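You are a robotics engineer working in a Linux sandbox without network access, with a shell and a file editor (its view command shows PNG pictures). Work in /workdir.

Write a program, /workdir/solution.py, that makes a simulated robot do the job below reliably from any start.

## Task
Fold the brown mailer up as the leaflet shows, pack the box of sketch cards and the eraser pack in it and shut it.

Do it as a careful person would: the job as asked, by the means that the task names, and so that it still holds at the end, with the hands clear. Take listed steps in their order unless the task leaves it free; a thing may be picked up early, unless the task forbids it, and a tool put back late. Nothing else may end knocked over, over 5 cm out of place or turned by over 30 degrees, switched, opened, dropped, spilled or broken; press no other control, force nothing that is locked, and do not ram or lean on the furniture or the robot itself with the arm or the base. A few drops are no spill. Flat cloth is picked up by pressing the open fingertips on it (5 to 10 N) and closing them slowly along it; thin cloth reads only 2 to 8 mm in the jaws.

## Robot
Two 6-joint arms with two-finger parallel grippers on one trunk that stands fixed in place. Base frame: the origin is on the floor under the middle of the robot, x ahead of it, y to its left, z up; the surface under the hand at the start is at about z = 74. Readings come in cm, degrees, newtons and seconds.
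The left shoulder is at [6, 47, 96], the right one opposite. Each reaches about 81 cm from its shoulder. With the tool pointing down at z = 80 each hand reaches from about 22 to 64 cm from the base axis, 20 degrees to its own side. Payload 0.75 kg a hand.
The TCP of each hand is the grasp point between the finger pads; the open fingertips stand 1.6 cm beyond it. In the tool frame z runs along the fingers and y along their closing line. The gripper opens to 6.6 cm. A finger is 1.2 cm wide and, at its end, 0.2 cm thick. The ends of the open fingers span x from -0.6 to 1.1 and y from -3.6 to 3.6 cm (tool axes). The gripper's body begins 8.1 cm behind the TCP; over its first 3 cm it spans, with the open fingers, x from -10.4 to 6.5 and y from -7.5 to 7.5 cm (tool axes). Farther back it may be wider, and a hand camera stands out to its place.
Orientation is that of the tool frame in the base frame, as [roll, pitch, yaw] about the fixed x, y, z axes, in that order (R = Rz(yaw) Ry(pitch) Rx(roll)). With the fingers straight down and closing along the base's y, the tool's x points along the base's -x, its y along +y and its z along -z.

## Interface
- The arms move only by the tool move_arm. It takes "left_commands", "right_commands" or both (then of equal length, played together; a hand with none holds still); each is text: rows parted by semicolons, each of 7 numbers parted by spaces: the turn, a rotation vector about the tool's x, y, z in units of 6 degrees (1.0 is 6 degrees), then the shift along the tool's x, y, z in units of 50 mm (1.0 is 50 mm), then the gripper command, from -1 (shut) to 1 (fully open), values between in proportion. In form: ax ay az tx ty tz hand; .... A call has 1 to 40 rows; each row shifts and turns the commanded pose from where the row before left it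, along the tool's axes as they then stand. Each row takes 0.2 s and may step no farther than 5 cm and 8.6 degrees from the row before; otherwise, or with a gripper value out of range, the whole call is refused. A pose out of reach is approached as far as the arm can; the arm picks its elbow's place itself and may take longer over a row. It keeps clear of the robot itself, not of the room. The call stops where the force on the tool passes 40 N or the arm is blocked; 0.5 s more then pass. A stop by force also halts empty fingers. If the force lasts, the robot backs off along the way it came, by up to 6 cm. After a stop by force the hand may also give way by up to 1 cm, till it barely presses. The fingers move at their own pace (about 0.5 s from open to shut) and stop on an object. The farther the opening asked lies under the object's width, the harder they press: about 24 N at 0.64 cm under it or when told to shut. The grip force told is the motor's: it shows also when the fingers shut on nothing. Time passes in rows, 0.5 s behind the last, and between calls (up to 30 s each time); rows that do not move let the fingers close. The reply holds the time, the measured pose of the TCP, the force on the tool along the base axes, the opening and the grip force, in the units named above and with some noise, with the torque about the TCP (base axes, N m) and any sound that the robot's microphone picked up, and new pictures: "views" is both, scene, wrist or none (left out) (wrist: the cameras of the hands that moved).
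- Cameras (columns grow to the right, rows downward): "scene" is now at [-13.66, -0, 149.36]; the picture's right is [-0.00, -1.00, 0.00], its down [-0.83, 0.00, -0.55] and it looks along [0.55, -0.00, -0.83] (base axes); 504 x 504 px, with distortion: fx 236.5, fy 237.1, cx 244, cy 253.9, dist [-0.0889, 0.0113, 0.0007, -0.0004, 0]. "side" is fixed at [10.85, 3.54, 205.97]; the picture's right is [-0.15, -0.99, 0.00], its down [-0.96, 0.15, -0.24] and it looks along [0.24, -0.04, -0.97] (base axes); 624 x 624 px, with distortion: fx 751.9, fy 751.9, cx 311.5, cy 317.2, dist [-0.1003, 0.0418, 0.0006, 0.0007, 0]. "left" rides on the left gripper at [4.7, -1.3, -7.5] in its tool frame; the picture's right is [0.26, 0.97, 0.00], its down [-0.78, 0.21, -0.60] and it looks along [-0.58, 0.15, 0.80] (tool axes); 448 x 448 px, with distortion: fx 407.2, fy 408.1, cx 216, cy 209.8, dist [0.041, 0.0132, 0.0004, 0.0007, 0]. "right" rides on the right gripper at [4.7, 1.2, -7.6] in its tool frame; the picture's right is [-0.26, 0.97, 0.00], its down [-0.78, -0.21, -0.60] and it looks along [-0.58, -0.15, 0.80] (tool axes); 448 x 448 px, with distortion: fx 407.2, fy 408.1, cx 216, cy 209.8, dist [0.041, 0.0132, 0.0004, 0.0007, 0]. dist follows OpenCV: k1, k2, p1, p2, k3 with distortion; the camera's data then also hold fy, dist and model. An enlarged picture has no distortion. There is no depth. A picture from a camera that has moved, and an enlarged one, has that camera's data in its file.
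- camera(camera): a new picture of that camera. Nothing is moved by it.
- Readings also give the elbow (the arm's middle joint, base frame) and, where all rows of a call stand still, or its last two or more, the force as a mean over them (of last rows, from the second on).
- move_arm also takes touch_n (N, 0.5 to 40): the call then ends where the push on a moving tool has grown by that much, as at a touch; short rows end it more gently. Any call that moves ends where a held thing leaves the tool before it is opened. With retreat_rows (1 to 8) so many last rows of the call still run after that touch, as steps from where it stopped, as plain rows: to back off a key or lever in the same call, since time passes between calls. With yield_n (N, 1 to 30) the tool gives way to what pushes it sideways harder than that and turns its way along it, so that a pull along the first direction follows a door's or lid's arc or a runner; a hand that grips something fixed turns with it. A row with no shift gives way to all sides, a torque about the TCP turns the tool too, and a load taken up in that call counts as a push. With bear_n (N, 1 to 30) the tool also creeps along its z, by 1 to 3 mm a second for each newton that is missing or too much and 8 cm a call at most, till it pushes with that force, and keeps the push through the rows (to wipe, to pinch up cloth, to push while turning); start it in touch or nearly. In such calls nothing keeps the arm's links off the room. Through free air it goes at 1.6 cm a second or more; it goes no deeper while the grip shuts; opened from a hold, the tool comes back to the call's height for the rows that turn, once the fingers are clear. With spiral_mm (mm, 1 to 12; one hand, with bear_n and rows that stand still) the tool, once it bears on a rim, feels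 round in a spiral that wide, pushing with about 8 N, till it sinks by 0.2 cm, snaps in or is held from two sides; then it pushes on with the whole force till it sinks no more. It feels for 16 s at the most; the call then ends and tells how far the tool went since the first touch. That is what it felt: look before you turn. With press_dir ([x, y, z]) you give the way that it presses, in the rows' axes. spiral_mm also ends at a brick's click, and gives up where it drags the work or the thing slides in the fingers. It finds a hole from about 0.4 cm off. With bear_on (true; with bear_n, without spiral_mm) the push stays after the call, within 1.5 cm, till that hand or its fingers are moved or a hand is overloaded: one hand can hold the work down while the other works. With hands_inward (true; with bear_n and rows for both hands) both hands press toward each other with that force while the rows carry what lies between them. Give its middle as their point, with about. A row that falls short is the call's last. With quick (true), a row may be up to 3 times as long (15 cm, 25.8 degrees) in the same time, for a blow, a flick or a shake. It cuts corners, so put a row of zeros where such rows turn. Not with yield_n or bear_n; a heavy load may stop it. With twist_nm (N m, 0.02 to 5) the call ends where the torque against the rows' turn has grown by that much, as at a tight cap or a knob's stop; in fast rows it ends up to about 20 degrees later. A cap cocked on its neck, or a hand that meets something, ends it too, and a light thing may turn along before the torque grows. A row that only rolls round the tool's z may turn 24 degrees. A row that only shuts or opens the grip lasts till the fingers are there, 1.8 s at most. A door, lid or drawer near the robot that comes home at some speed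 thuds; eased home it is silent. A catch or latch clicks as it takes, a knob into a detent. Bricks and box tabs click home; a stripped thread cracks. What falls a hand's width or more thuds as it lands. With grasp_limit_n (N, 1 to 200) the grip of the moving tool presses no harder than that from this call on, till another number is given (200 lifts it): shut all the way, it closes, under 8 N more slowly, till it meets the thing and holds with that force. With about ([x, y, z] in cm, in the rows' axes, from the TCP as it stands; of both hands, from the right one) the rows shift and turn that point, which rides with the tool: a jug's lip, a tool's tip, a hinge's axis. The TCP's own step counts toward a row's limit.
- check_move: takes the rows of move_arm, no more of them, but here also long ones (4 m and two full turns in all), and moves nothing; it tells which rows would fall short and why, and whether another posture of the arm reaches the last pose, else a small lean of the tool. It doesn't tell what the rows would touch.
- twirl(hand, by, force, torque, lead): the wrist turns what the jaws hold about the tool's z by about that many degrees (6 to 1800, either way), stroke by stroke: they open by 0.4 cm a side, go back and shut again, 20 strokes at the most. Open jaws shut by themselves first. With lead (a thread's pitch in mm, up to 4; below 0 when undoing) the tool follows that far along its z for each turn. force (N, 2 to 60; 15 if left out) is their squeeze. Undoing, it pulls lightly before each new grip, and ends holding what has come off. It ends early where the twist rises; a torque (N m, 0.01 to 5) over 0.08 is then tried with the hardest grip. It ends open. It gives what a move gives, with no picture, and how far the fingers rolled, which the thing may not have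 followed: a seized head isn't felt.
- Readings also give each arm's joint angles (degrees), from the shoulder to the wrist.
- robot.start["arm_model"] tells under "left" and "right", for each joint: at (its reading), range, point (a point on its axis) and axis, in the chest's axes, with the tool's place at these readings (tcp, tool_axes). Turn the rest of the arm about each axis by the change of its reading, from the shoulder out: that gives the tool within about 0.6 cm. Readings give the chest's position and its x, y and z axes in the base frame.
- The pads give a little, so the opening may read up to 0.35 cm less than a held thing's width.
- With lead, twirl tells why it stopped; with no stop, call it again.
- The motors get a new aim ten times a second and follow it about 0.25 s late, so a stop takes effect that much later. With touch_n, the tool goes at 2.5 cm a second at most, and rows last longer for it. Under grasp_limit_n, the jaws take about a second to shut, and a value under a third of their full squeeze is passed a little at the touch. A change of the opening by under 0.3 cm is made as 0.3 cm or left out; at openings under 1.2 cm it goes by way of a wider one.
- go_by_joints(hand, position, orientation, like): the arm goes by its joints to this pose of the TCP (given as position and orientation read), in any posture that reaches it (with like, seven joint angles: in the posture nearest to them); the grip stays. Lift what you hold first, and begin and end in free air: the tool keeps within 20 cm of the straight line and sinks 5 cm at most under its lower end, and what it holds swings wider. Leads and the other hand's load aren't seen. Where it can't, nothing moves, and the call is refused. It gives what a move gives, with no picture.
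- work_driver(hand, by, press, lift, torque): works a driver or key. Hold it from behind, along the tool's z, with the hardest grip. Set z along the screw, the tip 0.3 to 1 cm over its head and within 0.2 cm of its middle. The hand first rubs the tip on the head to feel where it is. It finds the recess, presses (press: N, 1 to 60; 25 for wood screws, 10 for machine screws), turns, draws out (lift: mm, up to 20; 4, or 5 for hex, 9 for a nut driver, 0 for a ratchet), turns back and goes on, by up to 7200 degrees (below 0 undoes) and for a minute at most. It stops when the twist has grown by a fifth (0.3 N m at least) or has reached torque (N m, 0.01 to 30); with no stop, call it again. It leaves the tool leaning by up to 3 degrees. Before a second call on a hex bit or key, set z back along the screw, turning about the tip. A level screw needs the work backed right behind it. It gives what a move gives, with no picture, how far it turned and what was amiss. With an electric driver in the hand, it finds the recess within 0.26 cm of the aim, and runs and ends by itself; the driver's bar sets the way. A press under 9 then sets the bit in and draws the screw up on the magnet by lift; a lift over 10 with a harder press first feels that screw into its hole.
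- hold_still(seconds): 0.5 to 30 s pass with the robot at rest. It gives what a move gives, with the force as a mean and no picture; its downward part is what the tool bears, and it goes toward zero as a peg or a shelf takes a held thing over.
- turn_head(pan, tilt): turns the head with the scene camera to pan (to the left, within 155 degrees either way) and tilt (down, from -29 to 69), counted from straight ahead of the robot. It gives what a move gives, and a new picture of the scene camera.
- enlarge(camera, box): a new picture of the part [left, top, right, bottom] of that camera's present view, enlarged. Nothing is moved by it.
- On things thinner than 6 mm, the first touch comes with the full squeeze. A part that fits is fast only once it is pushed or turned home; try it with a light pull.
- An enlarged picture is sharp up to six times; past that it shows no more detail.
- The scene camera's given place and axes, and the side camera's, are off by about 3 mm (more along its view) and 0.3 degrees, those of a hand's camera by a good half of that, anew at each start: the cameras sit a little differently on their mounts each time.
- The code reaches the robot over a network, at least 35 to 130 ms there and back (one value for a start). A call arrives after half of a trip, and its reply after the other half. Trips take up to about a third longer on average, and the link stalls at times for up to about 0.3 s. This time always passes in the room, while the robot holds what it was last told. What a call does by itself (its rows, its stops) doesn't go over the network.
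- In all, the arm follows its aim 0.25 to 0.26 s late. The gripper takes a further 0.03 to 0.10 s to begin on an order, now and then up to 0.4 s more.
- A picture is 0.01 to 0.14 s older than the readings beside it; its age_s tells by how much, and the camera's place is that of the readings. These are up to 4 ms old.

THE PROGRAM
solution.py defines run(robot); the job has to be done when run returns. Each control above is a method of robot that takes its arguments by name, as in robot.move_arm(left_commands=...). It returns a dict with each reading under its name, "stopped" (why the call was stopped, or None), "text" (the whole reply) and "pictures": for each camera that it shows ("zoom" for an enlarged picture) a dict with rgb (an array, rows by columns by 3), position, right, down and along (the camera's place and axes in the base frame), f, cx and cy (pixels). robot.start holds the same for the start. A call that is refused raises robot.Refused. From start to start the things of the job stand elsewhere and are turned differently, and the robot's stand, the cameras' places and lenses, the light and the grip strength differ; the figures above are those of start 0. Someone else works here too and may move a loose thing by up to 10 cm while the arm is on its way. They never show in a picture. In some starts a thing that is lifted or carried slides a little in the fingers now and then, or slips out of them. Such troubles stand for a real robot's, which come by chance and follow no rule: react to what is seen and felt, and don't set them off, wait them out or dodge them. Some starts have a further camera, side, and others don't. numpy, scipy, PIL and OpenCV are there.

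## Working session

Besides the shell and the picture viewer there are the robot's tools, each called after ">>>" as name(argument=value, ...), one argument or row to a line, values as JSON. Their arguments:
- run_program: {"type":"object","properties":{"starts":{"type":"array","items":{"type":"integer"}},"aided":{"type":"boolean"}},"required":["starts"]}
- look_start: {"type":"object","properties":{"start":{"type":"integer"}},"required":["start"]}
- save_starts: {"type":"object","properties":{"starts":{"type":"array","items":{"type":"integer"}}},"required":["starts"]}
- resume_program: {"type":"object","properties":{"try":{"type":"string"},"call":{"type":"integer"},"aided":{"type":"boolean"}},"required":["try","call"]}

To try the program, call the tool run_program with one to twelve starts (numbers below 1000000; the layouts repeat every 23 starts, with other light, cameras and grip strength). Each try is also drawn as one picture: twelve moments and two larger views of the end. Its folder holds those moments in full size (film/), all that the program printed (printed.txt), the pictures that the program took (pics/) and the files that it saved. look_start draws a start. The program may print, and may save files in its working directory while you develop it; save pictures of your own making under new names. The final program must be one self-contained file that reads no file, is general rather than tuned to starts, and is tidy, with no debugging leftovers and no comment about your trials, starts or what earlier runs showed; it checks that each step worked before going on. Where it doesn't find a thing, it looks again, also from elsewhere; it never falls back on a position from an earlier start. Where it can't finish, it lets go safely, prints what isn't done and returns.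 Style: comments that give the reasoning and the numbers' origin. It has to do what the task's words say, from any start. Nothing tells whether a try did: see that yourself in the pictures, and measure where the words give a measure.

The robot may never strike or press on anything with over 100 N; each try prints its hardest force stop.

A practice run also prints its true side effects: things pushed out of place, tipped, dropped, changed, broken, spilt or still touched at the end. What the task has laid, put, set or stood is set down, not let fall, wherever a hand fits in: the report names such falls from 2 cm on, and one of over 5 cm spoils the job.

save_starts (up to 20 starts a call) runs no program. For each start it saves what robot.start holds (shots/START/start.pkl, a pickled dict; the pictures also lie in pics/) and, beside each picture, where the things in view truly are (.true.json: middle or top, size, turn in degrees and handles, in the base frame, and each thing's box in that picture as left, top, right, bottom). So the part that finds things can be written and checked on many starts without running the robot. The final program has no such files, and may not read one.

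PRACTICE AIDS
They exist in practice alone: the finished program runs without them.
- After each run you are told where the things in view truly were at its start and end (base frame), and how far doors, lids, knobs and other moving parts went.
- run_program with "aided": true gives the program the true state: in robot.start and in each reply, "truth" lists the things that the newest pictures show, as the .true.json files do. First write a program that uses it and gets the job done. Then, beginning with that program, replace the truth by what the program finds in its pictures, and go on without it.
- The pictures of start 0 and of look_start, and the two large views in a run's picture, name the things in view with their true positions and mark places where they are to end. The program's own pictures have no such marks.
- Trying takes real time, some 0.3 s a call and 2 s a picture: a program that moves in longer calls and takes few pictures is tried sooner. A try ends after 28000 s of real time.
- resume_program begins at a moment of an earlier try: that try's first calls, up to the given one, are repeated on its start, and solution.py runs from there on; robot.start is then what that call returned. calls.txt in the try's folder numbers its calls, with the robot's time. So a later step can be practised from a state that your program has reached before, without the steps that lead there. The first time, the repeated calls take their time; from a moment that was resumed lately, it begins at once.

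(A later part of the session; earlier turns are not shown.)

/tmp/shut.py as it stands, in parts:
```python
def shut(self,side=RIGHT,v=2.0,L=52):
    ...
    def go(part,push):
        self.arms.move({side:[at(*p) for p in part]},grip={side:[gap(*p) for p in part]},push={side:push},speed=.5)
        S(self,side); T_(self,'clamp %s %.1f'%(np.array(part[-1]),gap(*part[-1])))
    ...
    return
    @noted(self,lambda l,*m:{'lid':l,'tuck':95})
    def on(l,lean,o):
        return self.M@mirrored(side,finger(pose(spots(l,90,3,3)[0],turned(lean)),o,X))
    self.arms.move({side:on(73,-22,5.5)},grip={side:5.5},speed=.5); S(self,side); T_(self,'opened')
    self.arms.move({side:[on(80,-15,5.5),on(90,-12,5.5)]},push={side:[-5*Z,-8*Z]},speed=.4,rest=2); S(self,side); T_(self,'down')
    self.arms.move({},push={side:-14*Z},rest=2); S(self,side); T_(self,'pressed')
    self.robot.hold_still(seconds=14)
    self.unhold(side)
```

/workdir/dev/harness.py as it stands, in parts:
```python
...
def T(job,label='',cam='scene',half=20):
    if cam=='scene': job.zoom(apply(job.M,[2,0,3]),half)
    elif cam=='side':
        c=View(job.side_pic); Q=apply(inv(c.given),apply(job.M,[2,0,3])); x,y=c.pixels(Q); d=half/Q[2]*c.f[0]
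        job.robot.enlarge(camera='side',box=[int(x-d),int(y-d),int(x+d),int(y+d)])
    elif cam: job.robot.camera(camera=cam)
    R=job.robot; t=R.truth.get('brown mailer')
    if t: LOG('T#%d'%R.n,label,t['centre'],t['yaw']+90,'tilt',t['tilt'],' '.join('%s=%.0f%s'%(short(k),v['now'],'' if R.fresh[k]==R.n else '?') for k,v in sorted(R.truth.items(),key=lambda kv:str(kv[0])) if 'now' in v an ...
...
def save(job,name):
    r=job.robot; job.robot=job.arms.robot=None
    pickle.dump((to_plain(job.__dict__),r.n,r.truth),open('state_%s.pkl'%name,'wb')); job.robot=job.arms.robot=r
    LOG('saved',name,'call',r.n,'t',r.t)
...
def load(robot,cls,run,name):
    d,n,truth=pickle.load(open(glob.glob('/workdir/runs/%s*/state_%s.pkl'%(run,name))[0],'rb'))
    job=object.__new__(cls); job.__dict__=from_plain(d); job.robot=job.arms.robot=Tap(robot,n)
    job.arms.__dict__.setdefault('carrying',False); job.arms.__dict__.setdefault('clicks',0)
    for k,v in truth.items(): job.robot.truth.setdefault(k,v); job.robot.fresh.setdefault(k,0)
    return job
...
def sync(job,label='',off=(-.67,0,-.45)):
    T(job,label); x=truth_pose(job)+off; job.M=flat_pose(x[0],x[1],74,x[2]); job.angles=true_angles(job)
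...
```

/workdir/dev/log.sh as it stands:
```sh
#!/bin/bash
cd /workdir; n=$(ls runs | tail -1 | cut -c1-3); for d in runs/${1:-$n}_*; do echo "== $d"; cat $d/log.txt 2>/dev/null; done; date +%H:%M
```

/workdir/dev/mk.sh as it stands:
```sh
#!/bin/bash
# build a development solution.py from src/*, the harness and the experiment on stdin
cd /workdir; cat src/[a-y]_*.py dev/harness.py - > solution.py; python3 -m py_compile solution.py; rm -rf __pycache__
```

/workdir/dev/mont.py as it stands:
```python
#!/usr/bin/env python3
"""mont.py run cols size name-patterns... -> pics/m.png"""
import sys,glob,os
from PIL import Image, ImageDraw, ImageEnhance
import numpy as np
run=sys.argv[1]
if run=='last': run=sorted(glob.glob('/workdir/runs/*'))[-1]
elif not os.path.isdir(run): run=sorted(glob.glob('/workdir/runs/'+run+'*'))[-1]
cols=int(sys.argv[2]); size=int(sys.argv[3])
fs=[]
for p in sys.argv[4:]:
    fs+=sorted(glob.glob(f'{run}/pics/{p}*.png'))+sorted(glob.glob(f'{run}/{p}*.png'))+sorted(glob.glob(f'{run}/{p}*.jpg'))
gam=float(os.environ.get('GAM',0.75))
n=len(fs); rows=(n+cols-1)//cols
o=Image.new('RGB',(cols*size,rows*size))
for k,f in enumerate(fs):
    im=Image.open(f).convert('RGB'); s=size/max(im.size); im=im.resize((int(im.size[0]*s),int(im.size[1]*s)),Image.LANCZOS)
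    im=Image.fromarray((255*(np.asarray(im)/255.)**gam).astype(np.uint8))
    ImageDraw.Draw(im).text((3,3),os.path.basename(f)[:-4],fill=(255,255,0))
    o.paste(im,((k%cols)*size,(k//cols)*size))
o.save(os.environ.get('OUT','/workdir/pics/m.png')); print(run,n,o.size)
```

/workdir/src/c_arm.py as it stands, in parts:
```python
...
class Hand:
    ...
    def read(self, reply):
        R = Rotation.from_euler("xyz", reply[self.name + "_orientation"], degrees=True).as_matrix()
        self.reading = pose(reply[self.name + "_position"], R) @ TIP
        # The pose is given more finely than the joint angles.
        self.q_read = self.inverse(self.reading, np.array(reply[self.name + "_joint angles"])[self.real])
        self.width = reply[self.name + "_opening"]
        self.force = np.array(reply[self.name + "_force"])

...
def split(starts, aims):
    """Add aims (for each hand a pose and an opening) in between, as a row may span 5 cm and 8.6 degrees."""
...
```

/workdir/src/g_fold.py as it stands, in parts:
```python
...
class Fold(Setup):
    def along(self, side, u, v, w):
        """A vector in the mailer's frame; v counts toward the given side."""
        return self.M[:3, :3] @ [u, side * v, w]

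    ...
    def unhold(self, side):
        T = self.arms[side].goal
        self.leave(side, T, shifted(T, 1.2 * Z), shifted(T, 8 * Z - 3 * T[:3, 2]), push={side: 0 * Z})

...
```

>>> resume_program(
  try="044_start2",
  call=324,
  aided=true,
)

```text
start 2: the program ran to its end; ended at 811 s after 19 calls; force stops 0; side effects: mailer lid is still touched; mailer flap is still touched; mailer left roll is still touched; picture: runs/050_start2/film.png
truly, at the start (base frame, cm): brown mailer middle [36.1, 1.2, 74.1], turned -97.0 degrees; box of sketch cards middle [46.7, -21.0, 74.9], turned 114.0 degrees; brown mailer inside top [36.5, 1.1, 74.3], turned -97.0 degrees; eraser pack middle [49.8, 29.0, 74.9], turned 160.0 degrees; brown mailer right wall top middle [34.3, -13.7, 74.1], turned to 0.0 degrees (shut 90.0, open 0.0); brown mailer right outer wall middle [34.7, -10.7, 74.1], turned to -0.0 degrees (shut 90.0, open 0.0); brown mailer right inner wall middle [34.0, -16.6, 74.1], turned to 0.0 degrees (shut 90.0, open 0.0); brown mailer right front ear middle [26.3, -9.3, 74.1], turned to -0.0 degrees (shut 90.0, open 0.0); brown mailer right back ear middle [43.1, -11.3, 74.1], turned to 0.0 degrees (shut 90.0, open 0.0); brown mailer left front ear middle [29.1, 13.7, 74.1], turned to -0.0 degrees (shut 90.0, open 0.0); brown mailer left outer wall middle [37.5, 13.1, 74.1], turned to -0.0 degrees (shut 90.0, open 0.0); brown mailer left wall top middle [37.9, 16.1, 74.1], turned to 0.0 degrees (shut 90.0, open 0.0); brown mailer front wall middle [27.6, 2.2, 74.1], turned to 0.0 degrees (shut 90.0, open 0.0); brown mailer left inner wall middle [38.2, 19.0, 74.1], turned to 0.0 degrees (shut 90.0, open 0.0); brown mailer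 back wall middle [44.6, 0.2, 74.1], turned to -0.0 degrees (shut 90.0, open 0.0); brown mailer right lid wing middle [51.9, -10.9, 74.1], turned to 0.0 degrees (shut 90.0, open 0.0)
truly, at the end (base frame, cm): brown mailer middle [48.2, 0.0, 74.1], turned -88.0 degrees; box of sketch cards middle [48.6, -3.0, 75.2], turned -179.0 degrees; brown mailer inside top [48.6, 0.0, 74.3], turned -88.0 degrees; eraser pack middle [48.5, 3.9, 75.2], turned 2.0 degrees; brown mailer left wall top middle [47.9, 9.0, 79.5], turned to 86.7 degrees (shut 90.0, open 0.0); brown mailer left lid wing middle [47.6, 8.2, 80.2], turned to 87.9 degrees (shut 90.0, open 0.0); brown mailer tuck flap middle [43.7, -0.2, 82.0], turned to 117.5 degrees (shut 90.0, open 0.0); brown mailer left outer wall middle [47.9, 9.3, 76.8], turned to 89.5 degrees (shut 90.0, open 0.0); brown mailer left inner wall middle [48.0, 8.6, 76.9], turned to 92.6 degrees (shut 90.0, open 0.0); brown mailer lid middle [48.8, 0.0, 81.9], turned to 64.1 degrees (shut 90.0, open 0.0); brown mailer front wall middle [42.3, -0.2, 76.8], turned to 90.0 degrees (shut 90.0, open 0.0); brown mailer right lid wing middle [48.1, -8.3, 80.2], turned to 87.9 degrees (shut 90.0, open 0.0); brown mailer right wall top middle [48.5, -9.0, 79.5], turned to 86.8 degrees (shut 90.0, open 0.0); brown mailer right front ear middle [45.2, -9.1, 76.7], turned to 89.5 degrees (shut 90.0, open 0.0); brown mailer right inner wall middle [48.5, -8.7, 76.9], turned to 92.4 degrees (shut 90.0, open 0.0); brown mailer right outer wall middle [48.5, -9.4, 76.8], turned to 89.5 degrees (shut 90.0, open 0.0)
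truly, parts that move: brown mailer right wall top turns from 90 (shut) to 0 (open) degrees: 0 at the start, 0 to 86.8 on the way, 86.8 at the end; brown mailer right outer wall turns from 90 (shut) to 0 (open) degrees: -0 at the start, -0 to 89.5 on the way, 89.5 at the end; brown mailer right inner wall turns from 90 (shut) to 0 (open) degrees: 0 at the start, 0 to 98.5 on the way, 92.4 at the end; brown mailer right front ear turns from 90 (shut) to 0 (open) degrees: -0 at the start, -0 to 89.5 on the way, 89.5 at the end; brown mailer right back ear turns from 90 (shut) to 0 (open) degrees: 0 at the start, 0 to 0 on the way, 0 at the end; brown mailer left front ear turns from 90 (shut) to 0 (open) degrees: -0 at the start, -0 to 89.5 on the way, 89.5 at the end; brown mailer left outer wall turns from 90 (shut) to 0 (open) degrees: -0 at the start, -0 to 89.5 on the way, 89.5 at the end; brown mailer left wall top turns from 90 (shut) to 0 (open) degrees: 0 at the start, 0 to 86.7 on the way, 86.7 at the end
```

```bash
cd /workdir && dev/log.sh | sed 's/[BF]E[lr]=90?* //g;s/Ou[lr]=[0-9]*?* //g;s/\(In\|Rm\)[lr]=[0-9]*?* //g'
```

```text
== runs/050_start2
T#324 start [47.8, 0.0, 74.1] 1.0 tilt 0 Wgr=78 Wgl=78 back=90? front=90? lid=27? tuck=44
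   keys ['stopped', 'text', 't', "right joints allow a turn about the tool's z of", 'chest position', 'chest axes', 'head pan, tilt', 'stopped in row 14 (right hand)', 'truth', 'pictures']
   >> stopped in row 14 (right hand): the held thing left the tool; the commanded pose is now the measured one
  #328 r at [-2.25 -2.19 11.69] lag [-0.1   0.19  0.13] F [0.42 2.1  3.7 ] o 3.63 w60
T#329 clamp [52.  69.4  3.   1.2] 3.7 [48.2, 0.0, 74.1] 2.0 tilt 0 Wgr=87 Wgl=87 back=90 front=90 lid=48 tuck=84
  #331 l at [-0.3   9.24  5.51] lag [-0.2  -0.09  0.09] F [-1.4   0.41 22.4 ] o 0.0 w44
T#332 held [48.2, 0.0, 74.1] 2.0 tilt 0 Wgr=87 Wgl=87 back=90? front=90 lid=49 tuck=83
  #333 r at [-2.83 -2.3  11.24] lag [-0.6   0.3  -0.39] F [6.34 5.15 1.3 ] o 5.45 w54
T#334 clamp [52.  66.4  3.   3.4] 5.5 [48.2, 0.0, 74.1] 2.0 tilt 0 Wgr=87 Wgl=87 back=90? front=90 lid=52 tuck=67
  #335 r at [-2.45 -2.27 10.91] lag [-0.54  0.27 -0.61] F [3.23 3.57 2.2 ] o 4.85 w43
T#336 clamp [52.  90.   3.   3.4] 4.7 [48.2, 0.0, 74.1] 2.0 tilt 0 Wgr=87 Wgl=87 back=90? front=90 lid=51 tuck=89
  #337 r at [-1.91 -2.2  10.69] lag [-0.41  0.2  -0.74] F [0.83 3.29 1.1 ] o 3.68 w35
T#338 clamp [ 52.  116.    3.    3.4] 3.6 [48.2, 0.0, 74.1] 2.0 tilt 0 Wgr=87 Wgl=87 back=90? front=90 lid=50 tuck=115
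  #339 r at [-2.45 -2.1   9.15] lag [-0.63  0.1  -1.01] F [-2.19  0.62  4.9 ] o 3.56 w26
T#340 clamp [ 64.  116.    3.    3.4] 3.6 [48.2, 0.0, 74.1] 2.0 tilt 0 Wgr=88 Wgl=88 back=90? front=90 lid=57 tuck=119
  #341 r at [-2.96 -2.05  7.82] lag [-0.53  0.05 -0.96] F [-2.   -0.08  5.5 ] o 3.75 w25
T#342 clamp [ 72.  112.    3.    3.4] 3.8 [48.2, 0.0, 74.1] 2.0 tilt 0 Wgr=88 Wgl=88 back=90? front=90 lid=64 tuck=117
  #342 l at [-0.29  9.24  5.51] lag [-0.21 -0.09  0.09] F [-0.59  1.31 20.7 ] o 0.0 w44
T#343  [48.2, 0.0, 74.1] 2.0 tilt 0 Wgr=88 Wgl=88 back=90? front=90 lid=64 tuck=118
saved clamp call 343 t 811.2
06:28
```

```bash
cd /workdir && python3 - <<'EOF'
s=open('/tmp/shut.py').read()
a=s.index("    l0,b0="); b=s.index("    return\n")
s2=s[:a]+"    go([(l,112,3,3.4) for l in (72,74)],self.along(side,0,0,-5.5))\n"+s[b+len("    return\n"):]
s2=s2.replace("    self.unhold(side)","    self.unhold(-side); self.unhold(side)")
open('/tmp/shut2.py','w').write(s2)
EOF
(cat /tmp/shut2.py; cat <<'EOF'
def run(robot):
    j=load(robot,Fold,'050','clamp')
    shut(j); sync(j,'shut'); T(j,'',cam='side',half=14); j.robot.hold_still(seconds=25); T(j,'later',half=12); save(j,'shut')
EOF
) | dev/mk.sh
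```

```text
(no output)
```

>>> resume_program(
  try="050_start2",
  call=343,
  aided=true,
)

```text
start 2: the program ran to its end; ended at 866 s after 15 calls; force stops 0; side effects: none; picture: runs/051_start2/film.png
truly, at the start (base frame, cm): brown mailer middle [36.1, 1.2, 74.1], turned -97.0 degrees; box of sketch cards middle [46.7, -21.0, 74.9], turned 114.0 degrees; brown mailer inside top [36.5, 1.1, 74.3], turned -97.0 degrees; eraser pack middle [49.8, 29.0, 74.9], turned 160.0 degrees; brown mailer right wall top middle [34.3, -13.7, 74.1], turned to 0.0 degrees (shut 90.0, open 0.0); brown mailer right outer wall middle [34.7, -10.7, 74.1], turned to -0.0 degrees (shut 90.0, open 0.0); brown mailer right inner wall middle [34.0, -16.6, 74.1], turned to 0.0 degrees (shut 90.0, open 0.0); brown mailer right front ear middle [26.3, -9.3, 74.1], turned to -0.0 degrees (shut 90.0, open 0.0); brown mailer right back ear middle [43.1, -11.3, 74.1], turned to 0.0 degrees (shut 90.0, open 0.0); brown mailer left front ear middle [29.1, 13.7, 74.1], turned to -0.0 degrees (shut 90.0, open 0.0); brown mailer left outer wall middle [37.5, 13.1, 74.1], turned to -0.0 degrees (shut 90.0, open 0.0); brown mailer left wall top middle [37.9, 16.1, 74.1], turned to 0.0 degrees (shut 90.0, open 0.0); brown mailer front wall middle [27.6, 2.2, 74.1], turned to 0.0 degrees (shut 90.0, open 0.0); brown mailer left inner wall middle [38.2, 19.0, 74.1], turned to 0.0 degrees (shut 90.0, open 0.0); brown mailer back wall middle [44.6, 0.2, 74.1], turned to -0.0 degrees (shut 90.0, open 0.0); brown mailer right lid wing middle [51.9, -10.9, 74.1], turned to 0.0 degrees (shut 90.0, open 0.0)
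truly, at the end (base frame, cm): brown mailer middle [48.3, 0.1, 74.1], turned -88.0 degrees; box of sketch cards middle [48.6, -2.9, 75.2], turned -179.0 degrees; brown mailer inside top [48.7, 0.1, 74.3], turned -88.0 degrees; eraser pack middle [48.5, 4.0, 75.2], turned 2.0 degrees; board clip middle [45.8, 44.5, 77.9], turned -90.0 degrees; brown mailer left wall top middle [48.0, 9.1, 79.5], turned to 87.3 degrees (shut 90.0, open 0.0); brown mailer right wall top middle [48.5, -9.0, 79.5], turned to 86.8 degrees (shut 90.0, open 0.0); brown mailer left front ear middle [44.7, 9.0, 76.7], turned to 89.5 degrees (shut 90.0, open 0.0); stump cup middle [34.0, 51.0, 77.0], turned -80.0 degrees; brown mailer right front ear middle [45.2, -9.0, 76.7], turned to 89.5 degrees (shut 90.0, open 0.0); brown mailer left outer wall middle [48.0, 9.4, 76.8], turned to 89.5 degrees (shut 90.0, open 0.0); drawing board middle [53.0, 48.5, 82.2], turned -90.0 degrees; brown mailer left lid wing middle [48.0, 8.3, 77.3], turned to 88.1 degrees (shut 90.0, open 0.0); brown mailer left inner wall middle [48.0, 8.7, 76.9], turned to 92.5 degrees (shut 90.0, open 0.0); brown mailer right outer wall middle [48.6, -9.3, 76.8], turned to 89.5 degrees (shut 90.0, open 0.0); brown mailer right lid wing middle [48.5, -8.2, 77.3], turned to 88.8 degrees (shut 90.0, open 0.0)
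truly, parts that move: brown mailer right wall top turns from 90 (shut) to 0 (open) degrees: 0 at the start, 0 to 86.8 on the way, 86.8 at the end; brown mailer right outer wall turns from 90 (shut) to 0 (open) degrees: -0 at the start, -0 to 89.5 on the way, 89.5 at the end; brown mailer right inner wall turns from 90 (shut) to 0 (open) degrees: 0 at the start, 0 to 98.5 on the way, 92.4 at the end; brown mailer right front ear turns from 90 (shut) to 0 (open) degrees: -0 at the start, -0 to 89.5 on the way, 89.5 at the end; brown mailer right back ear turns from 90 (shut) to 0 (open) degrees: 0 at the start, 0 to 0 on the way, 0 at the end; brown mailer left front ear turns from 90 (shut) to 0 (open) degrees: -0 at the start, -0 to 89.5 on the way, 89.5 at the end; brown mailer left outer wall turns from 90 (shut) to 0 (open) degrees: -0 at the start, -0 to 89.5 on the way, 89.5 at the end; brown mailer left wall top turns from 90 (shut) to 0 (open) degrees: 0 at the start, 0 to 87.3 on the way, 87.3 at the end
```

```bash
cd /workdir && dev/log.sh | sed 's/[BF]E[lr]=90?* //g;s/Ou[lr]=[0-9]*?* //g;s/\(In\|Rm\)[lr]=[0-9]*?* //g'; python3 dev/mont.py last 4 400 '*zoom'
```

```text
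== runs/051_start2
  #344 r at [-3.44 -2.04  6.67] lag [-0.09  0.04 -0.14] F [0.2 0.5 6. ] o 3.77 w26
T#345 clamp [ 74.  112.    3.    3.4] 3.8 [48.2, 0.0, 74.1] 2.0 tilt 0 Wgr=88 Wgl=88 back=90? front=90 lid=72 tuck=112
  #346 r at [-4.16 -2.54  7.08] lag [-0.54  0.54 -0.09] F [-4.24 -5.16  3.8 ] o 5.52 w30
T#347 opened [48.2, 0.0, 74.1] 2.0 tilt 0 Wgr=88 Wgl=88 back=90? front=88 lid=71 tuck=100
  #348 r at [-4.67 -2.48  4.95] lag [-0.57  0.48  0.03] F [-2.13 -3.38  5.6 ] o 5.54 w32
T#349 down [48.2, 0.0, 74.1] 2.0 tilt 0 Wgr=89 Wgl=88 back=90? front=89 lid=89 tuck=90
  #350 r at [-4.66 -2.46  4.7 ] lag [-0.58  0.46  0.28] F [-1.22 -2.39 12.3 ] o 5.52 w33
T#351 pressed [48.2, 0.0, 74.1] 2.0 tilt 0 Wgr=89 Wgl=88 back=90? front=89 lid=91 tuck=89
T#355 shut [48.3, 0.1, 74.1] 2.0 tilt 0 Wgr=89 Wgl=88 back=91? front=89? lid=92? tuck=88?
T#356  [48.3, 0.1, 74.1] 2.0 tilt 0 Wgr=89 Wgl=88 back=91? front=89? lid=92? tuck=88?
T#358 later [48.3, 0.1, 74.1] 2.0 tilt 0 Wgr=89 Wgl=88 back=91? front=89? lid=92? tuck=88?
saved shut call 358 t 865.7
06:31
/workdir/runs/051_start2 8 (1600, 800)
```

View /workdir/pics/m.png

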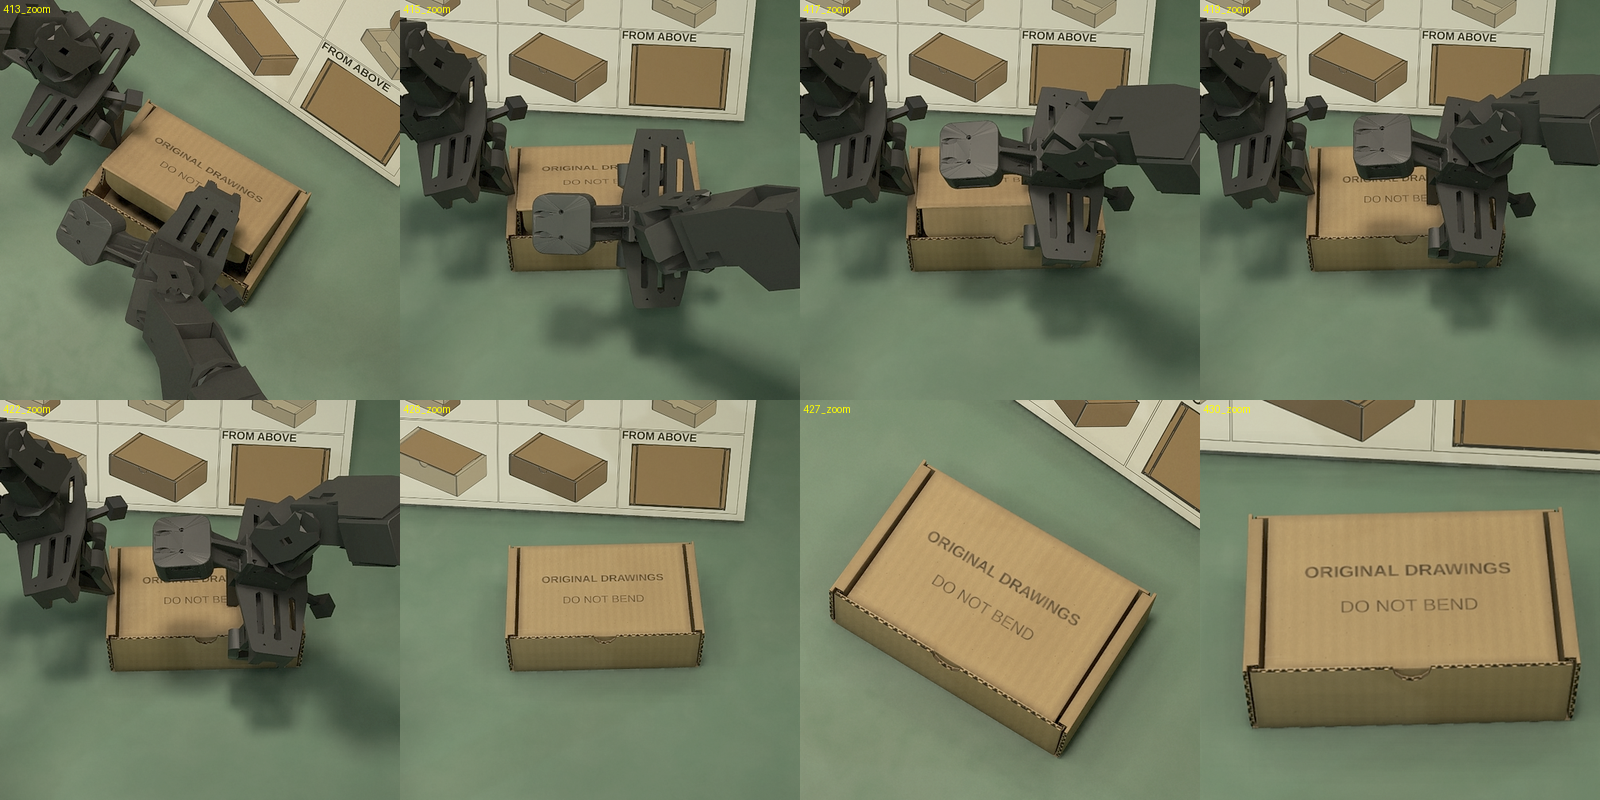

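```bash
cd /workdir && cp /tmp/shut.py dev/exp_shut.py && python3 - <<'EOF'
import json,glob
for k in range(12):
    d={}
    for f in glob.glob(f'shots/{k}/pics/*.true.json'):
        j=json.load(open(f)); j=j if isinstance(j,list) else j.get('things',j)
        for t in j: d[t['name']]=t
    print(k,' | '.join('%s %s %s'%(n.split()[-1] if n!='brown mailer' else 'M',[round(x,1) for x in t.get('centre',t.get('top'))[:2]],t.get('yaw')) for n,t in d.items() if not n.startswith('brown mailer ')))
    if k==0: print({n:t.get('size') for n,t in d.items() if not n.startswith('brown mailer ')})
EOF
```

```text
0 M [31.8, -3.1] -107.0 | cards [51.7, -25.3] 31.0 | pack [53.6, 14.7] -160.0
{'brown mailer': [18.6, 11.8, 0.3], 'box of sketch cards': [9.2, 5.6, 1.8], 'eraser pack': [5.6, 4.0, 1.8]}
1 M [39.2, -14.4] -89.0 | cards [54.5, -30.6] 164.0 | pack [55.5, 4.5] -156.0
2 M [36.1, 1.2] -97.0 | cards [46.7, -21.0] 114.0 | pack [49.8, 29.0] 160.0
3 M [33.2, -1.1] -122.0 | cards [35.2, -29.3] -79.0 | pack [54.3, 23.3] -133.0
4 M [35.9, -5.5] -121.0 | cards [50.4, -34.3] 160.0 | pack [63.7, 12.1] 114.0
5 M [37.5, 9.1] -109.0 | cards [52.5, -27.2] 132.0 | pack [61.3, 29.7] 168.0
6 M [33.8, -2.0] -107.0 | cards [48.8, -25.0] -50.0 | pack [29.8, 25.6] 105.0
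7 M [32.3, 4.0] -87.0 | cards [35.5, -26.8] 113.0 | pack [50.0, 33.9] 5.0
8 M [34.0, 1.2] -102.0 | cards [45.2, -25.2] 77.0 | pack [51.1, 20.3] -157.0
9 M [31.5, -7.1] -78.0 | cards [50.6, -29.5] 93.0 | pack [54.0, 19.8] -167.0 | base [40.5, 65.0] -90.0 | ledge [26.5, 63.0] -90.0 | side [47.5, 85.5] -90.0 | rail [32.5, 89.5] -90.0 | rack [42.5, 89.5] -90.0 | clip [45.8, 42.5] -90.0
10 M [31.1, 2.7] -88.0 | cards [44.0, -31.3] -50.0 | pack [53.5, 23.2] 83.0
11 M [36.6, -5.9] -82.0 | cards [54.8, -19.6] 155.0 | pack [55.1, 31.8] -24.0
```

View /workdir/pics/scenes.png

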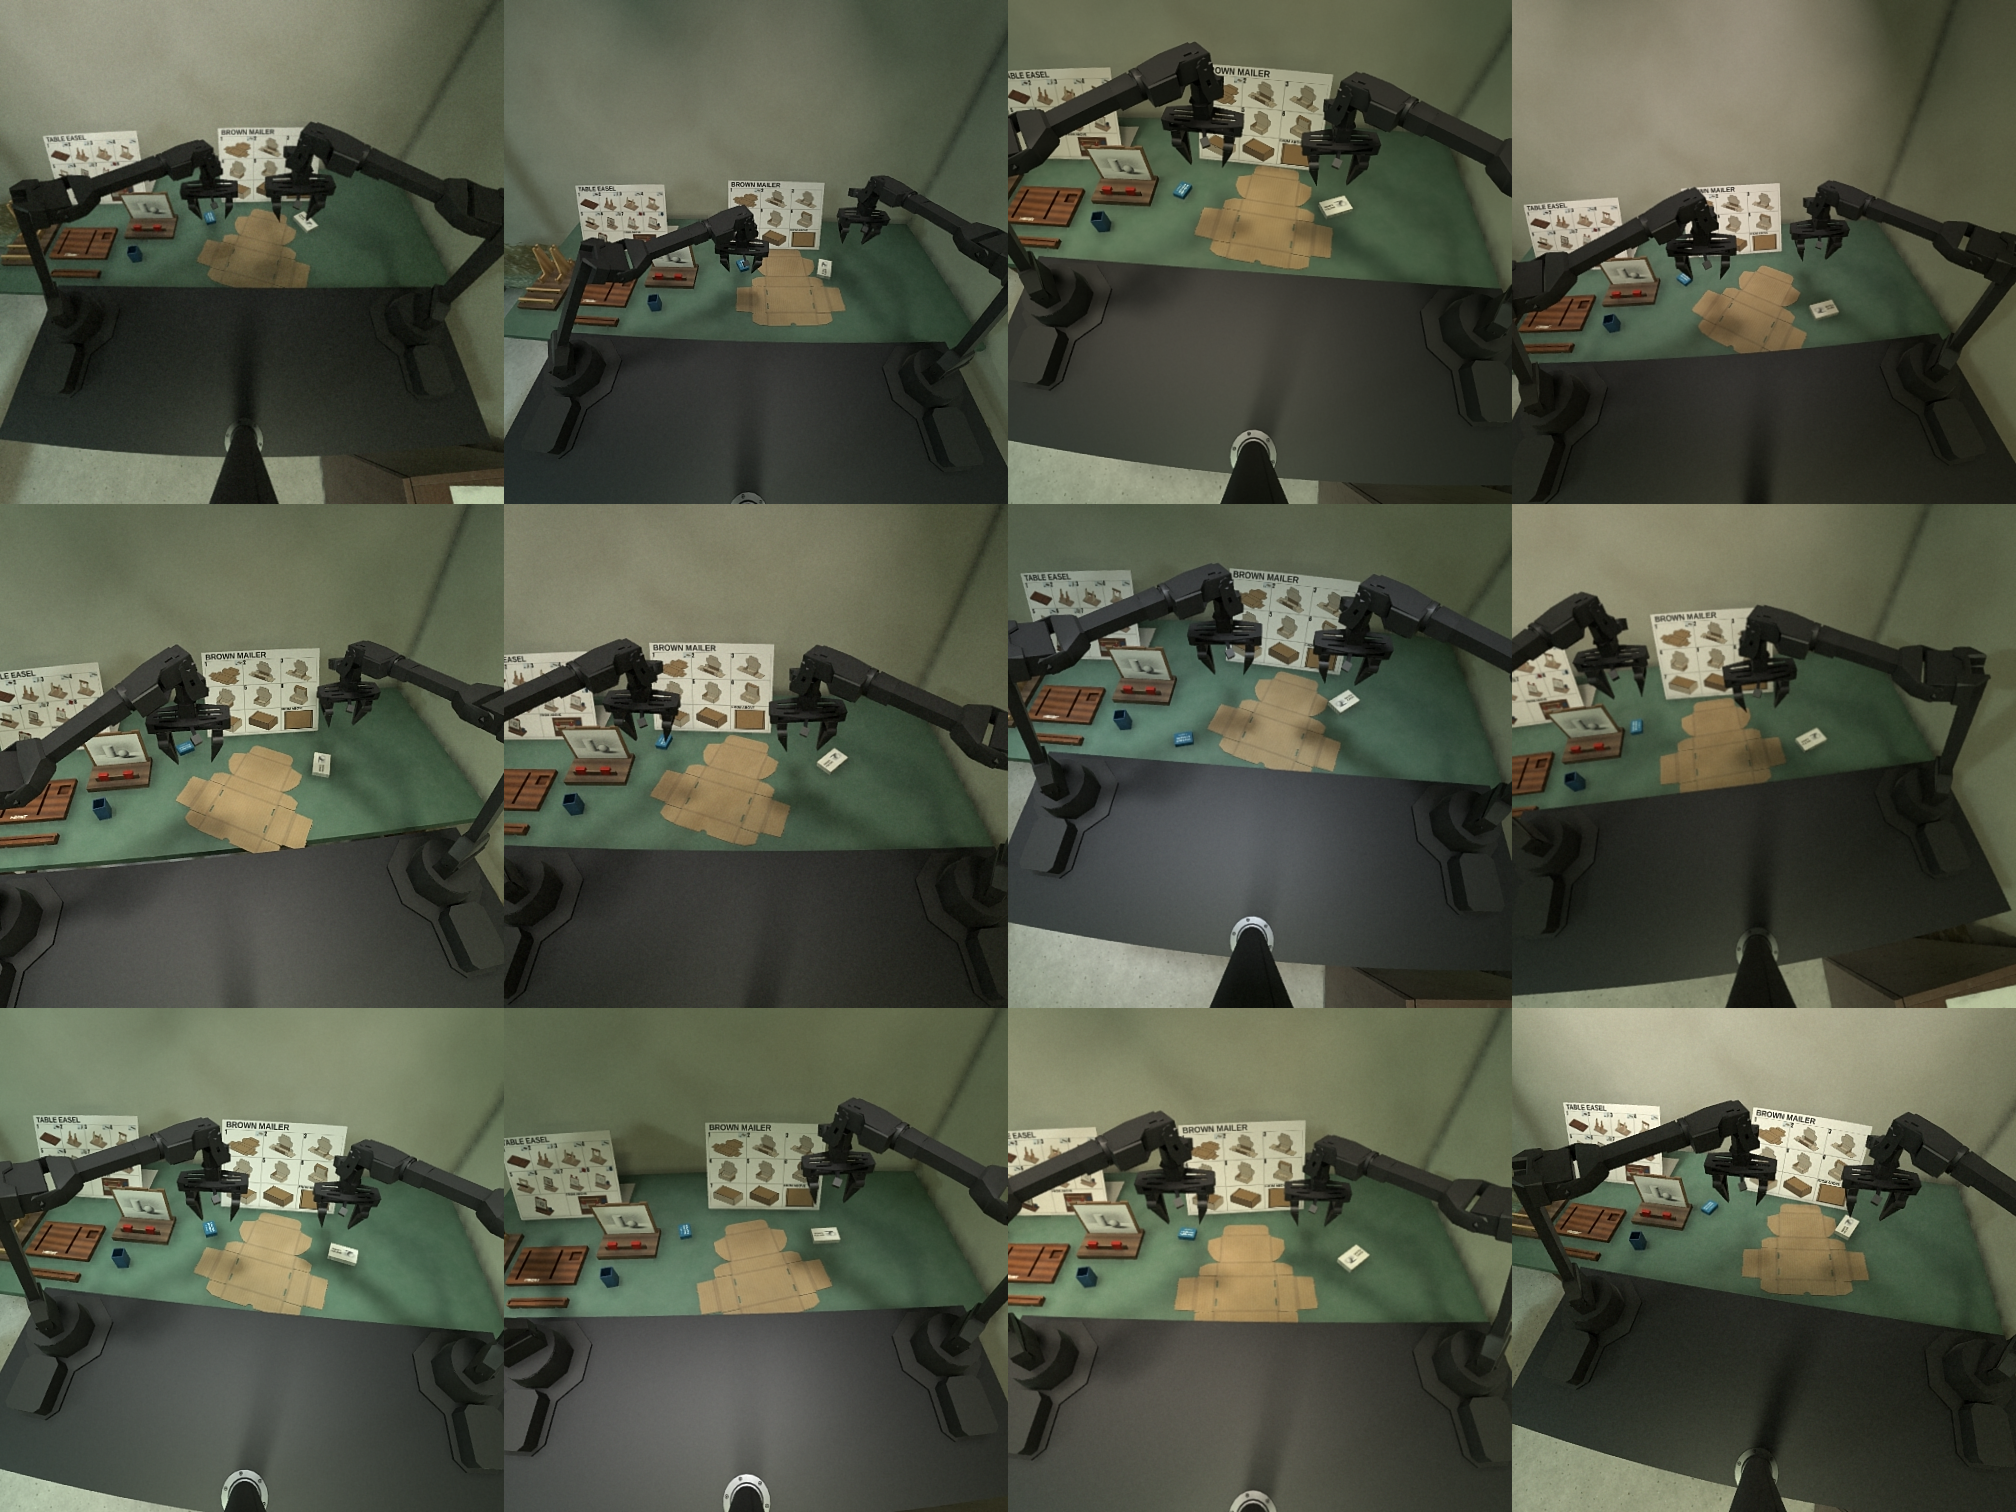

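```bash
cd /workdir && for r in 021 023 030 034 036 038 039 040 041; do echo "== $r"; sed -n '/^def run/,$p' runs/${r}_start2/solution.py | cut -c1-260; done; echo; cat runs/030_start2/log.txt | cut -c1-170 | head -40; cat runs/033_start2/log.txt | cut -c1-170 | head -34
```

```text
== 021
def run(robot):
    j=load(robot,Fold,'014','cal')
    j.drag(flat_pose(34,0,74,0),{s:(0,12) for s in SIDES})
    j.find_blank(); LOG(j.M[:2,3],yaw_of(j.M)); T(j,'dragged')
    save(j,'drag')
    j.hold(RIGHT,j.place(RIGHT,8.3,-1,CARD,aim(RIGHT,25,0,-90)),3.0)
    j.pry(LEFT,8,9,14.42,36)
    T(j,'after pry')
    j.park(LEFT); j.unhold(RIGHT)
    j.hold(RIGHT,j.place(RIGHT,-3,-1,CARD,aim(RIGHT,0,-35,0)),OPEN,16)
    S(j,RIGHT)
    j.scoop_wall(LEFT,'back',75)
    T(j,'after scoop')
    save(j,'b1')
== 023
def run(robot):
    j=load(robot,Fold,'021','drag')
    j.hold(RIGHT,j.place(RIGHT,8.3,6,CARD,aim(RIGHT,25,0,-90)),3.0)
    j.pry(LEFT,8,9,14.42,36)
    j.unhold(RIGHT)
    j.hold(RIGHT,j.place(RIGHT,-1,0,CARD,aim(RIGHT,0,-30,0)),OPEN,14)
    T(j,'after pry')
    save(j,'pried')
    j.raise_wall(LEFT,'back',152)
    T(j,'after raise')
    save(j,'b1')
== 030
def run(robot):
    j=load(robot,Fold,'027','f1')
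    j.park()
    carry(j,RIGHT,true_item(j,'box of sketch cards'),flat_pose(42,-42,74,87),pose([0,0,.45],turn(Z,180)@DOWN))
    carry(j,LEFT,true_item(j,'eraser pack'),flat_pose(27,30,74,160),pose([0,0,.45],turn(Z,180)@DOWN))
    sync(j,'moved'); save(j,'f2')
    j.hold(RIGHT,j.place(RIGHT,0,4,CARD,aim(RIGHT,0,-15,180)),5)
    j.fold_ear(LEFT,'back');j.fold_ear(LEFT,'front'); j.unhold(RIGHT)
    sync(j,'left ears')
    j.hold(LEFT,j.place(LEFT,0,2.5,CARD,aim(LEFT,0,-15,180)),5)
    j.fold_ear(RIGHT,'back');j.fold_ear(RIGHT,'front'); j.unhold(LEFT)
    sync(j,'right ears'); save(j,'e1')
== 034
def run(robot):
    j=load(robot,Fold,'033','f3')
    for s in SIDES:
        j.hold(-s,j.place(-s,-1.7,3.0,CARD,aim(-s,20,-8,90)),0)
        j.fold_ear(s,'front');j.fold_ear(s,'back'); j.unhold(-s)
        sync(j,'ears')
    save(j,'e1')
    for s in SIDES:
        j.hold(-s,j.place(-s,-1.7,3.4,CARD,aim(-s,20,-8,90)),0)
        j.lift_side(s); sync(j,'lifted'); save(j,'l%d'%s)
        if j.angles['outer',s]<20: return
        j.roll_side(s); j.unhold(-s)
        sync(j,'rolled'); save(j,'r%d'%s)
        if j.angles['outer',s]<80: return
== 036
def run(robot):
    j=load(robot,Fold,'034','e1')
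    for s in SIDES:
        j.lift_side(s); sync(j,'lifted'); save(j,'l%d'%s)
        if j.angles['outer',s]<28: return
        j.hold(-s,j.place(-s,-1.7,3.4,CARD,aim(-s,20,-8,90)),0)
        j.roll_side(s); j.unhold(-s)
        sync(j,'rolled'); save(j,'r%d'%s)
        if j.angles['outer',s]<80: return
== 038
def run(robot):
    j=load(robot,Fold,'036','l1'); s=1
    j.hold(-s,j.place(-s,-1.7,3.4,CARD,aim(-s,20,-8,90)),0)
    P=j.roll_side(s); save(j,'stall')
    def rep(l): S(j,s); T(j,l,cam='left')
    rep('stall')
    j.arms.move({},push={s:0*Z},rest=3); rep('nopush')
    j.arms.move({},push={s:5*Z},rest=3); rep('up5')
    j.arms.move({},push={s:-14*Z},rest=3); rep('down14')
    j.arms.move({},push={s:-5*Z},grip={s:2.4},rest=3); rep('open')
    j.arms.move({},grip={s:0},rest=3); rep('again')
    for a in (8,-8):
        j.arms.move({s:about(P[:3,3],turn(X,a))@P},speed=.4,rest=2); rep('tilt%d'%a)
    j.arms.move({s:P},push={s:-5*Z+8*Y},rest=3); rep('out8')
    j.arms.move({s:P},push={s:-5*Z-8*Y},rest=3); rep('in8')
== 039
def run(robot):
    j=load(robot,Fold,'036','l1')
    for s in SIDES:
        if s<0: j.lift_side(s); sync(j,'lifted'); save(j,'l%d'%s)
        if j.angles['outer',s]<28: return
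        j.hold(-s,j.place(-s,-1.7,3.2,CARD,aim(-s,22,-8,90)),0)
        j.roll_side(s); j.unhold(-s)
        sync(j,'rolled'); save(j,'r%d'%s)
        if j.angles['outer',s]<80: return
== 040
def run(robot):
    j=load(robot,Fold,'039','r-1')
    seat(j); sync(j,'seated')
    pack(j,RIGHT,true_item(j,'box of sketch cards'),2.7,5.6); sync(j,'cards'); LOG(j.robot.truth['box of sketch cards'])
    pack(j,LEFT,true_item(j,'eraser pack'),3.5,4.0); sync(j,'eraser'); LOG(j.robot.truth['box of sketch cards'],j.robot.truth['eraser pack'])
    save(j,'packed')
== 041
def run(robot):
    j=load(robot,Fold,'040','packed')
    j.hold(LEFT,j.place(LEFT,-3,8.95,5.65,aim(LEFT,25,-5,90)),0); S(j,LEFT); bend_flap(j,RIGHT); j.unhold(LEFT); sync(j,'flap'); save(j,'flap')
    bend_wings(j); sync(j,'wings'); save(j,'wings')
    if min(j.angles['wing',s] for s in SIDES)<40: return
    lower_lid(j); sync(j,'lowered'); save(j,'low')

  #100 r at [  8.48 -21.43   0.41] lag [0.12 0.06 0.04] F [-1.4  -0.14  3.2 ] o 5.57 w52
  #102 r at [  1.86 -41.59   0.46] lag [ 0.08 -0.17 -0.01] F [0.18 0.81 4.3 ] o 5.57 w32
  #107 l at [ 6.91 29.73  0.18] lag [ 0.17 -0.32  0.27] F [ 0.21 -0.49  4.4 ] o 3.91 w49
  #109 l at [-15.11  29.67   0.6 ] lag [ 0.04  0.12 -0.15] F [ 1.1  -0.07  1.9 ] o 3.91 w24
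T#112 moved [41.9, -0.2, 74.1] -1.0 tilt 0 BEr=-8? BEl=3 FEr=-1 FEl=1 Oul=1 back=81? front=83?
saved f2 call 112 t 285.6
  #117 l at [6.12 6.91 2.96] lag [-0.23 -0.21  0.1 ] F [-3.39  3.01  3.  ] o 2.32 w54
T#118 swept [41.9, -0.2, 74.1] -1.0 tilt 0 BEr=-8 BEl=147 FEr=-1 FEl=1? Oul=1 back=74 front=83
  #119 l at [6.2  6.72 3.09] lag [-0.32 -0.02 -0.03] F [-3.29  3.21  2.8 ] o 0.53 w54
T#120 flat [41.9, -0.2, 74.1] -1.0 tilt 0 BEr=-8 BEl=172 FEr=-1 FEl=1? Oul=1 back=82 front=83
  #124 l at [-3.29  9.88  2.76] lag [-2.48 -3.18  0.3 ] F [-10.48  27.72  14.9 ] o 2.23 w21
T#125 swept [43.5, -1.7, 74.2] -7.0 tilt 0 BEr=-8 BEl=94 FEr=-1 FEl=30 Oul=-1 Rml=1 back=79 front=96
  #126 l at [-5.98  6.42  3.  ] lag [0.2  0.28 0.06] F [-1.96  1.95  1.5 ] o 0.0 w20
T#127 flat [43.5, -1.7, 74.1] -7.0 tilt 0 BEr=-8 BEl=94 FEr=-1 FEl=4 Rml=1 back=79 front=83
T#131 left ears [43.1, -1.2, 74.1] -7.0 tilt 0 BEr=-8 BEl=94? FEr=-1 FEl=6 Rml=1 back=79? front=83?
  #135 r at [ 6.16 -7.02  2.91] lag [-0.18  0.32  0.15] F [-3.55 -2.81  2.4 ] o 2.28 w47
T#136 swept [43.2, -1.3, 74.1] -7.0 tilt 0 BEr=145 BEl=94 FEr=-1? FEl=6 Rml=1 back=74 front=83
  #137 r at [ 6.29 -6.9   2.97] lag [-0.32  0.2   0.09] F [-3.61 -4.54  0.5 ] o 0.51 w47
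T#138 flat [43.2, -1.3, 74.1] -7.0 tilt 0 BEr=172 BEl=94 FEr=-1? FEl=6 Rml=1 back=81 front=83 lid=1
  #142 r at [-6.   -6.88  2.93] lag [0.23 0.18 0.13] F [-3.64 -5.05  3.6 ] o 2.23 w13
T#143 swept [44.0, -0.7, 74.2] -5.0 tilt 0 BEr=92 BEl=94 FEr=12 FEl=5 Rmr=1 Rml=1 back=79 front=101 lid=1
  #144 r at [-5.86 -6.81  3.  ] lag [0.09 0.11 0.06] F [-2.23 -2.83  1.1 ] o 0.0 w13
T#145 flat [44.0, -0.7, 74.1] -5.0 tilt 0 BEr=92 BEl=94 FEl=5 Rmr=1 Rml=1 back=79 front=90 lid=1
T#149 right ears [44.0, -0.7, 74.1] -5.0 tilt 0 BEr=92 BEl=94? FEr=1 FEl=5 Rmr=1 Rml=1 back=79? front=83? lid=1?
saved e1 call 149 t 380.3
  #114 l at [-6.27 10.12  3.79] lag [-0.06  0.18  0.01] F [-1.24  1.27  2.4 ] o 0.21 w44
  #114 r at [ -6.4  -10.19   3.71] lag [ 0.07 -0.11  0.09] F [-3.74 -2.21  3.6 ] o 0.21 w41
T#115 pinched [41.9, -0.2, 74.2] -2.0 tilt 0 BEr=-8 BEl=3 Oul=1 back=81? front=83
  #116 l at [-4.72  9.98  3.56] lag [0.16 0.18 0.07] F [-0.52  0.79  0.5 ] o 0.21 w35
  #116 r at [ -4.75 -10.07   3.54] lag [ 0.18 -0.09  0.08] F [-1.11  0.27  0.2 ] o 0.21 w31
T#117 over 120 [41.7, -0.2, 74.1] -1.0 tilt 0 BEr=-8 BEl=3 FEr=-26 FEl=-26 Oul=1 back=81? front=120
  #118 l at [-3.55  9.88  2.75] lag [0.22 0.14 0.15] F [-3.69 -0.3   6.2 ] o 0.21 w43
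  #118 r at [-3.61 -9.96  2.75] lag [ 0.28 -0.06  0.15] F [-2.5  -0.17  7.8 ] o 0.21 w39
T#119 over 145 [41.6, -0.2, 74.1] -1.0 tilt 0 BEr=-8 BEl=3 FEr=-37 FEl=-37 Oul=1 back=81? front=146
  #120 l at [-3.25  9.65  2.43] lag [ 0.71  0.27 -0.52] F [-11.08   6.39  18.3 ] o 0.32 w63
  #120 r at [-3.29 -9.71  2.44] lag [ 0.75 -0.21 -0.53] F [-10.62  -6.7   20.4 ] o 0.32 w57
T#121 over 166 [41.6, -0.2, 74.1] -1.0 tilt 0 BEr=-8 BEl=3 FEr=-50 FEl=-50 Oul=1 back=81? front=155
T#123 held [41.6, -0.2, 74.1] -1.0 tilt 0 BEr=-8 BEl=3 FEr=-50 FEl=-50 Oul=1 back=81? front=155
  #124 l at [-6.26  9.95  3.77] lag [0.36 0.35 0.06] F [ 1.18 -2.97  2.  ] o 0.21 w44
  #124 r at [ -6.19 -10.15   3.72] lag [ 0.3  -0.15  0.1 ] F [1.25 5.24 0.9 ] o 0.21 w41
T#125 back [41.6, -0.2, 74.2] -1.0 tilt 0 BEr=-8 BEl=3 FEr=-5 FEl=-5 Oul=1 back=81? front=92
T#128 after front [41.7, -0.2, 74.1] -1.0 tilt 0 BEr=-8? BEl=3? FEr=-16 FEl=-16 Oul=1 back=81? front=92?
  #130 l at [ 6.21 10.12  3.52] lag [0.26 0.18 0.26] F [-4.97  2.67  1.4 ] o 0.21 w55
  #130 r at [  6.34 -10.32   3.42] lag [0.13 0.02 0.37] F [-3.16 -1.78  1.7 ] o 0.21 w51
T#131 pinched [41.6, -0.2, 74.2] -1.0 tilt 0 FEr=-16? FEl=-16 Oul=1 back=81 front=92?
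  #132 l at [4.19 9.99 3.27] lag [0.34 0.19 0.34] F [ 4.91 -4.08 -0.2 ] o 0.21 w46
  #132 r at [  4.39 -10.19   3.33] lag [0.14 0.02 0.27] F [ 3.79  4.2  -0.1 ] o 0.21 w42
T#133 over 120 [41.3, -0.2, 74.1] -1.0 tilt 0 BEr=-25 BEl=-26 FEr=-16? FEl=-16 Oul=1 back=120 front=92?
  #134 l at [2.92 9.89 2.56] lag [0.38 0.17 0.31] F [ 4.21 -4.19  0.1 ] o 0.21 w29
  #134 r at [  3.13 -10.05   2.75] lag [ 0.17 -0.    0.12] F [4.68 4.92 1.2 ] o 0.21 w25
T#135 over 145 [41.2, -0.2, 74.1] -1.0 tilt 0 BEr=-35 BEl=-36 FEr=-16 FEl=-16 Oul=1 back=120? front=92?
  #136 l at [2.74 9.72 2.37] lag [-0.16  0.25 -0.39] F [ 5.5  -3.76  4.6 ] o 0.39 w19
  #136 r at [ 2.92 -9.9   2.61] lag [-0.34 -0.07 -0.63] F [1.66 1.64 9.2 ] o 0.37 w17
T#137 over 164 [41.2, -0.2, 74.1] -1.0 tilt 0 BEr=-46 BEl=-46 FEr=-16 FEl=-16 Oul=1 back=120? front=92?
T#139 held [41.1, -0.2, 74.1] -1.0 tilt 0 BEr=-45 BEl=-46 FEr=-16 FEl=-16 Oul=1 back=120? front=92?
  #140 l at [ 5.76 10.19  3.58] lag [0.12 0.11 0.25] F [-4.34  1.39  1.  ] o 0.21 w53
  #140 r at [  5.72 -10.3    3.56] lag [0.16 0.   0.26] F [-3.48 -0.69  2.5 ] o 0.21 w48
T#141 back [41.6, -0.2, 74.2] -1.0 tilt 1 BEr=-6 BEl=-6 FEr=-16? FEl=-16 Oul=1 back=91 front=92?
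T#144 after back [41.6, -0.2, 74.1] -1.0 tilt 0 BEr=-16? BEl=-16? FEr=-16 FEl=-16 back=90? front=92?
```

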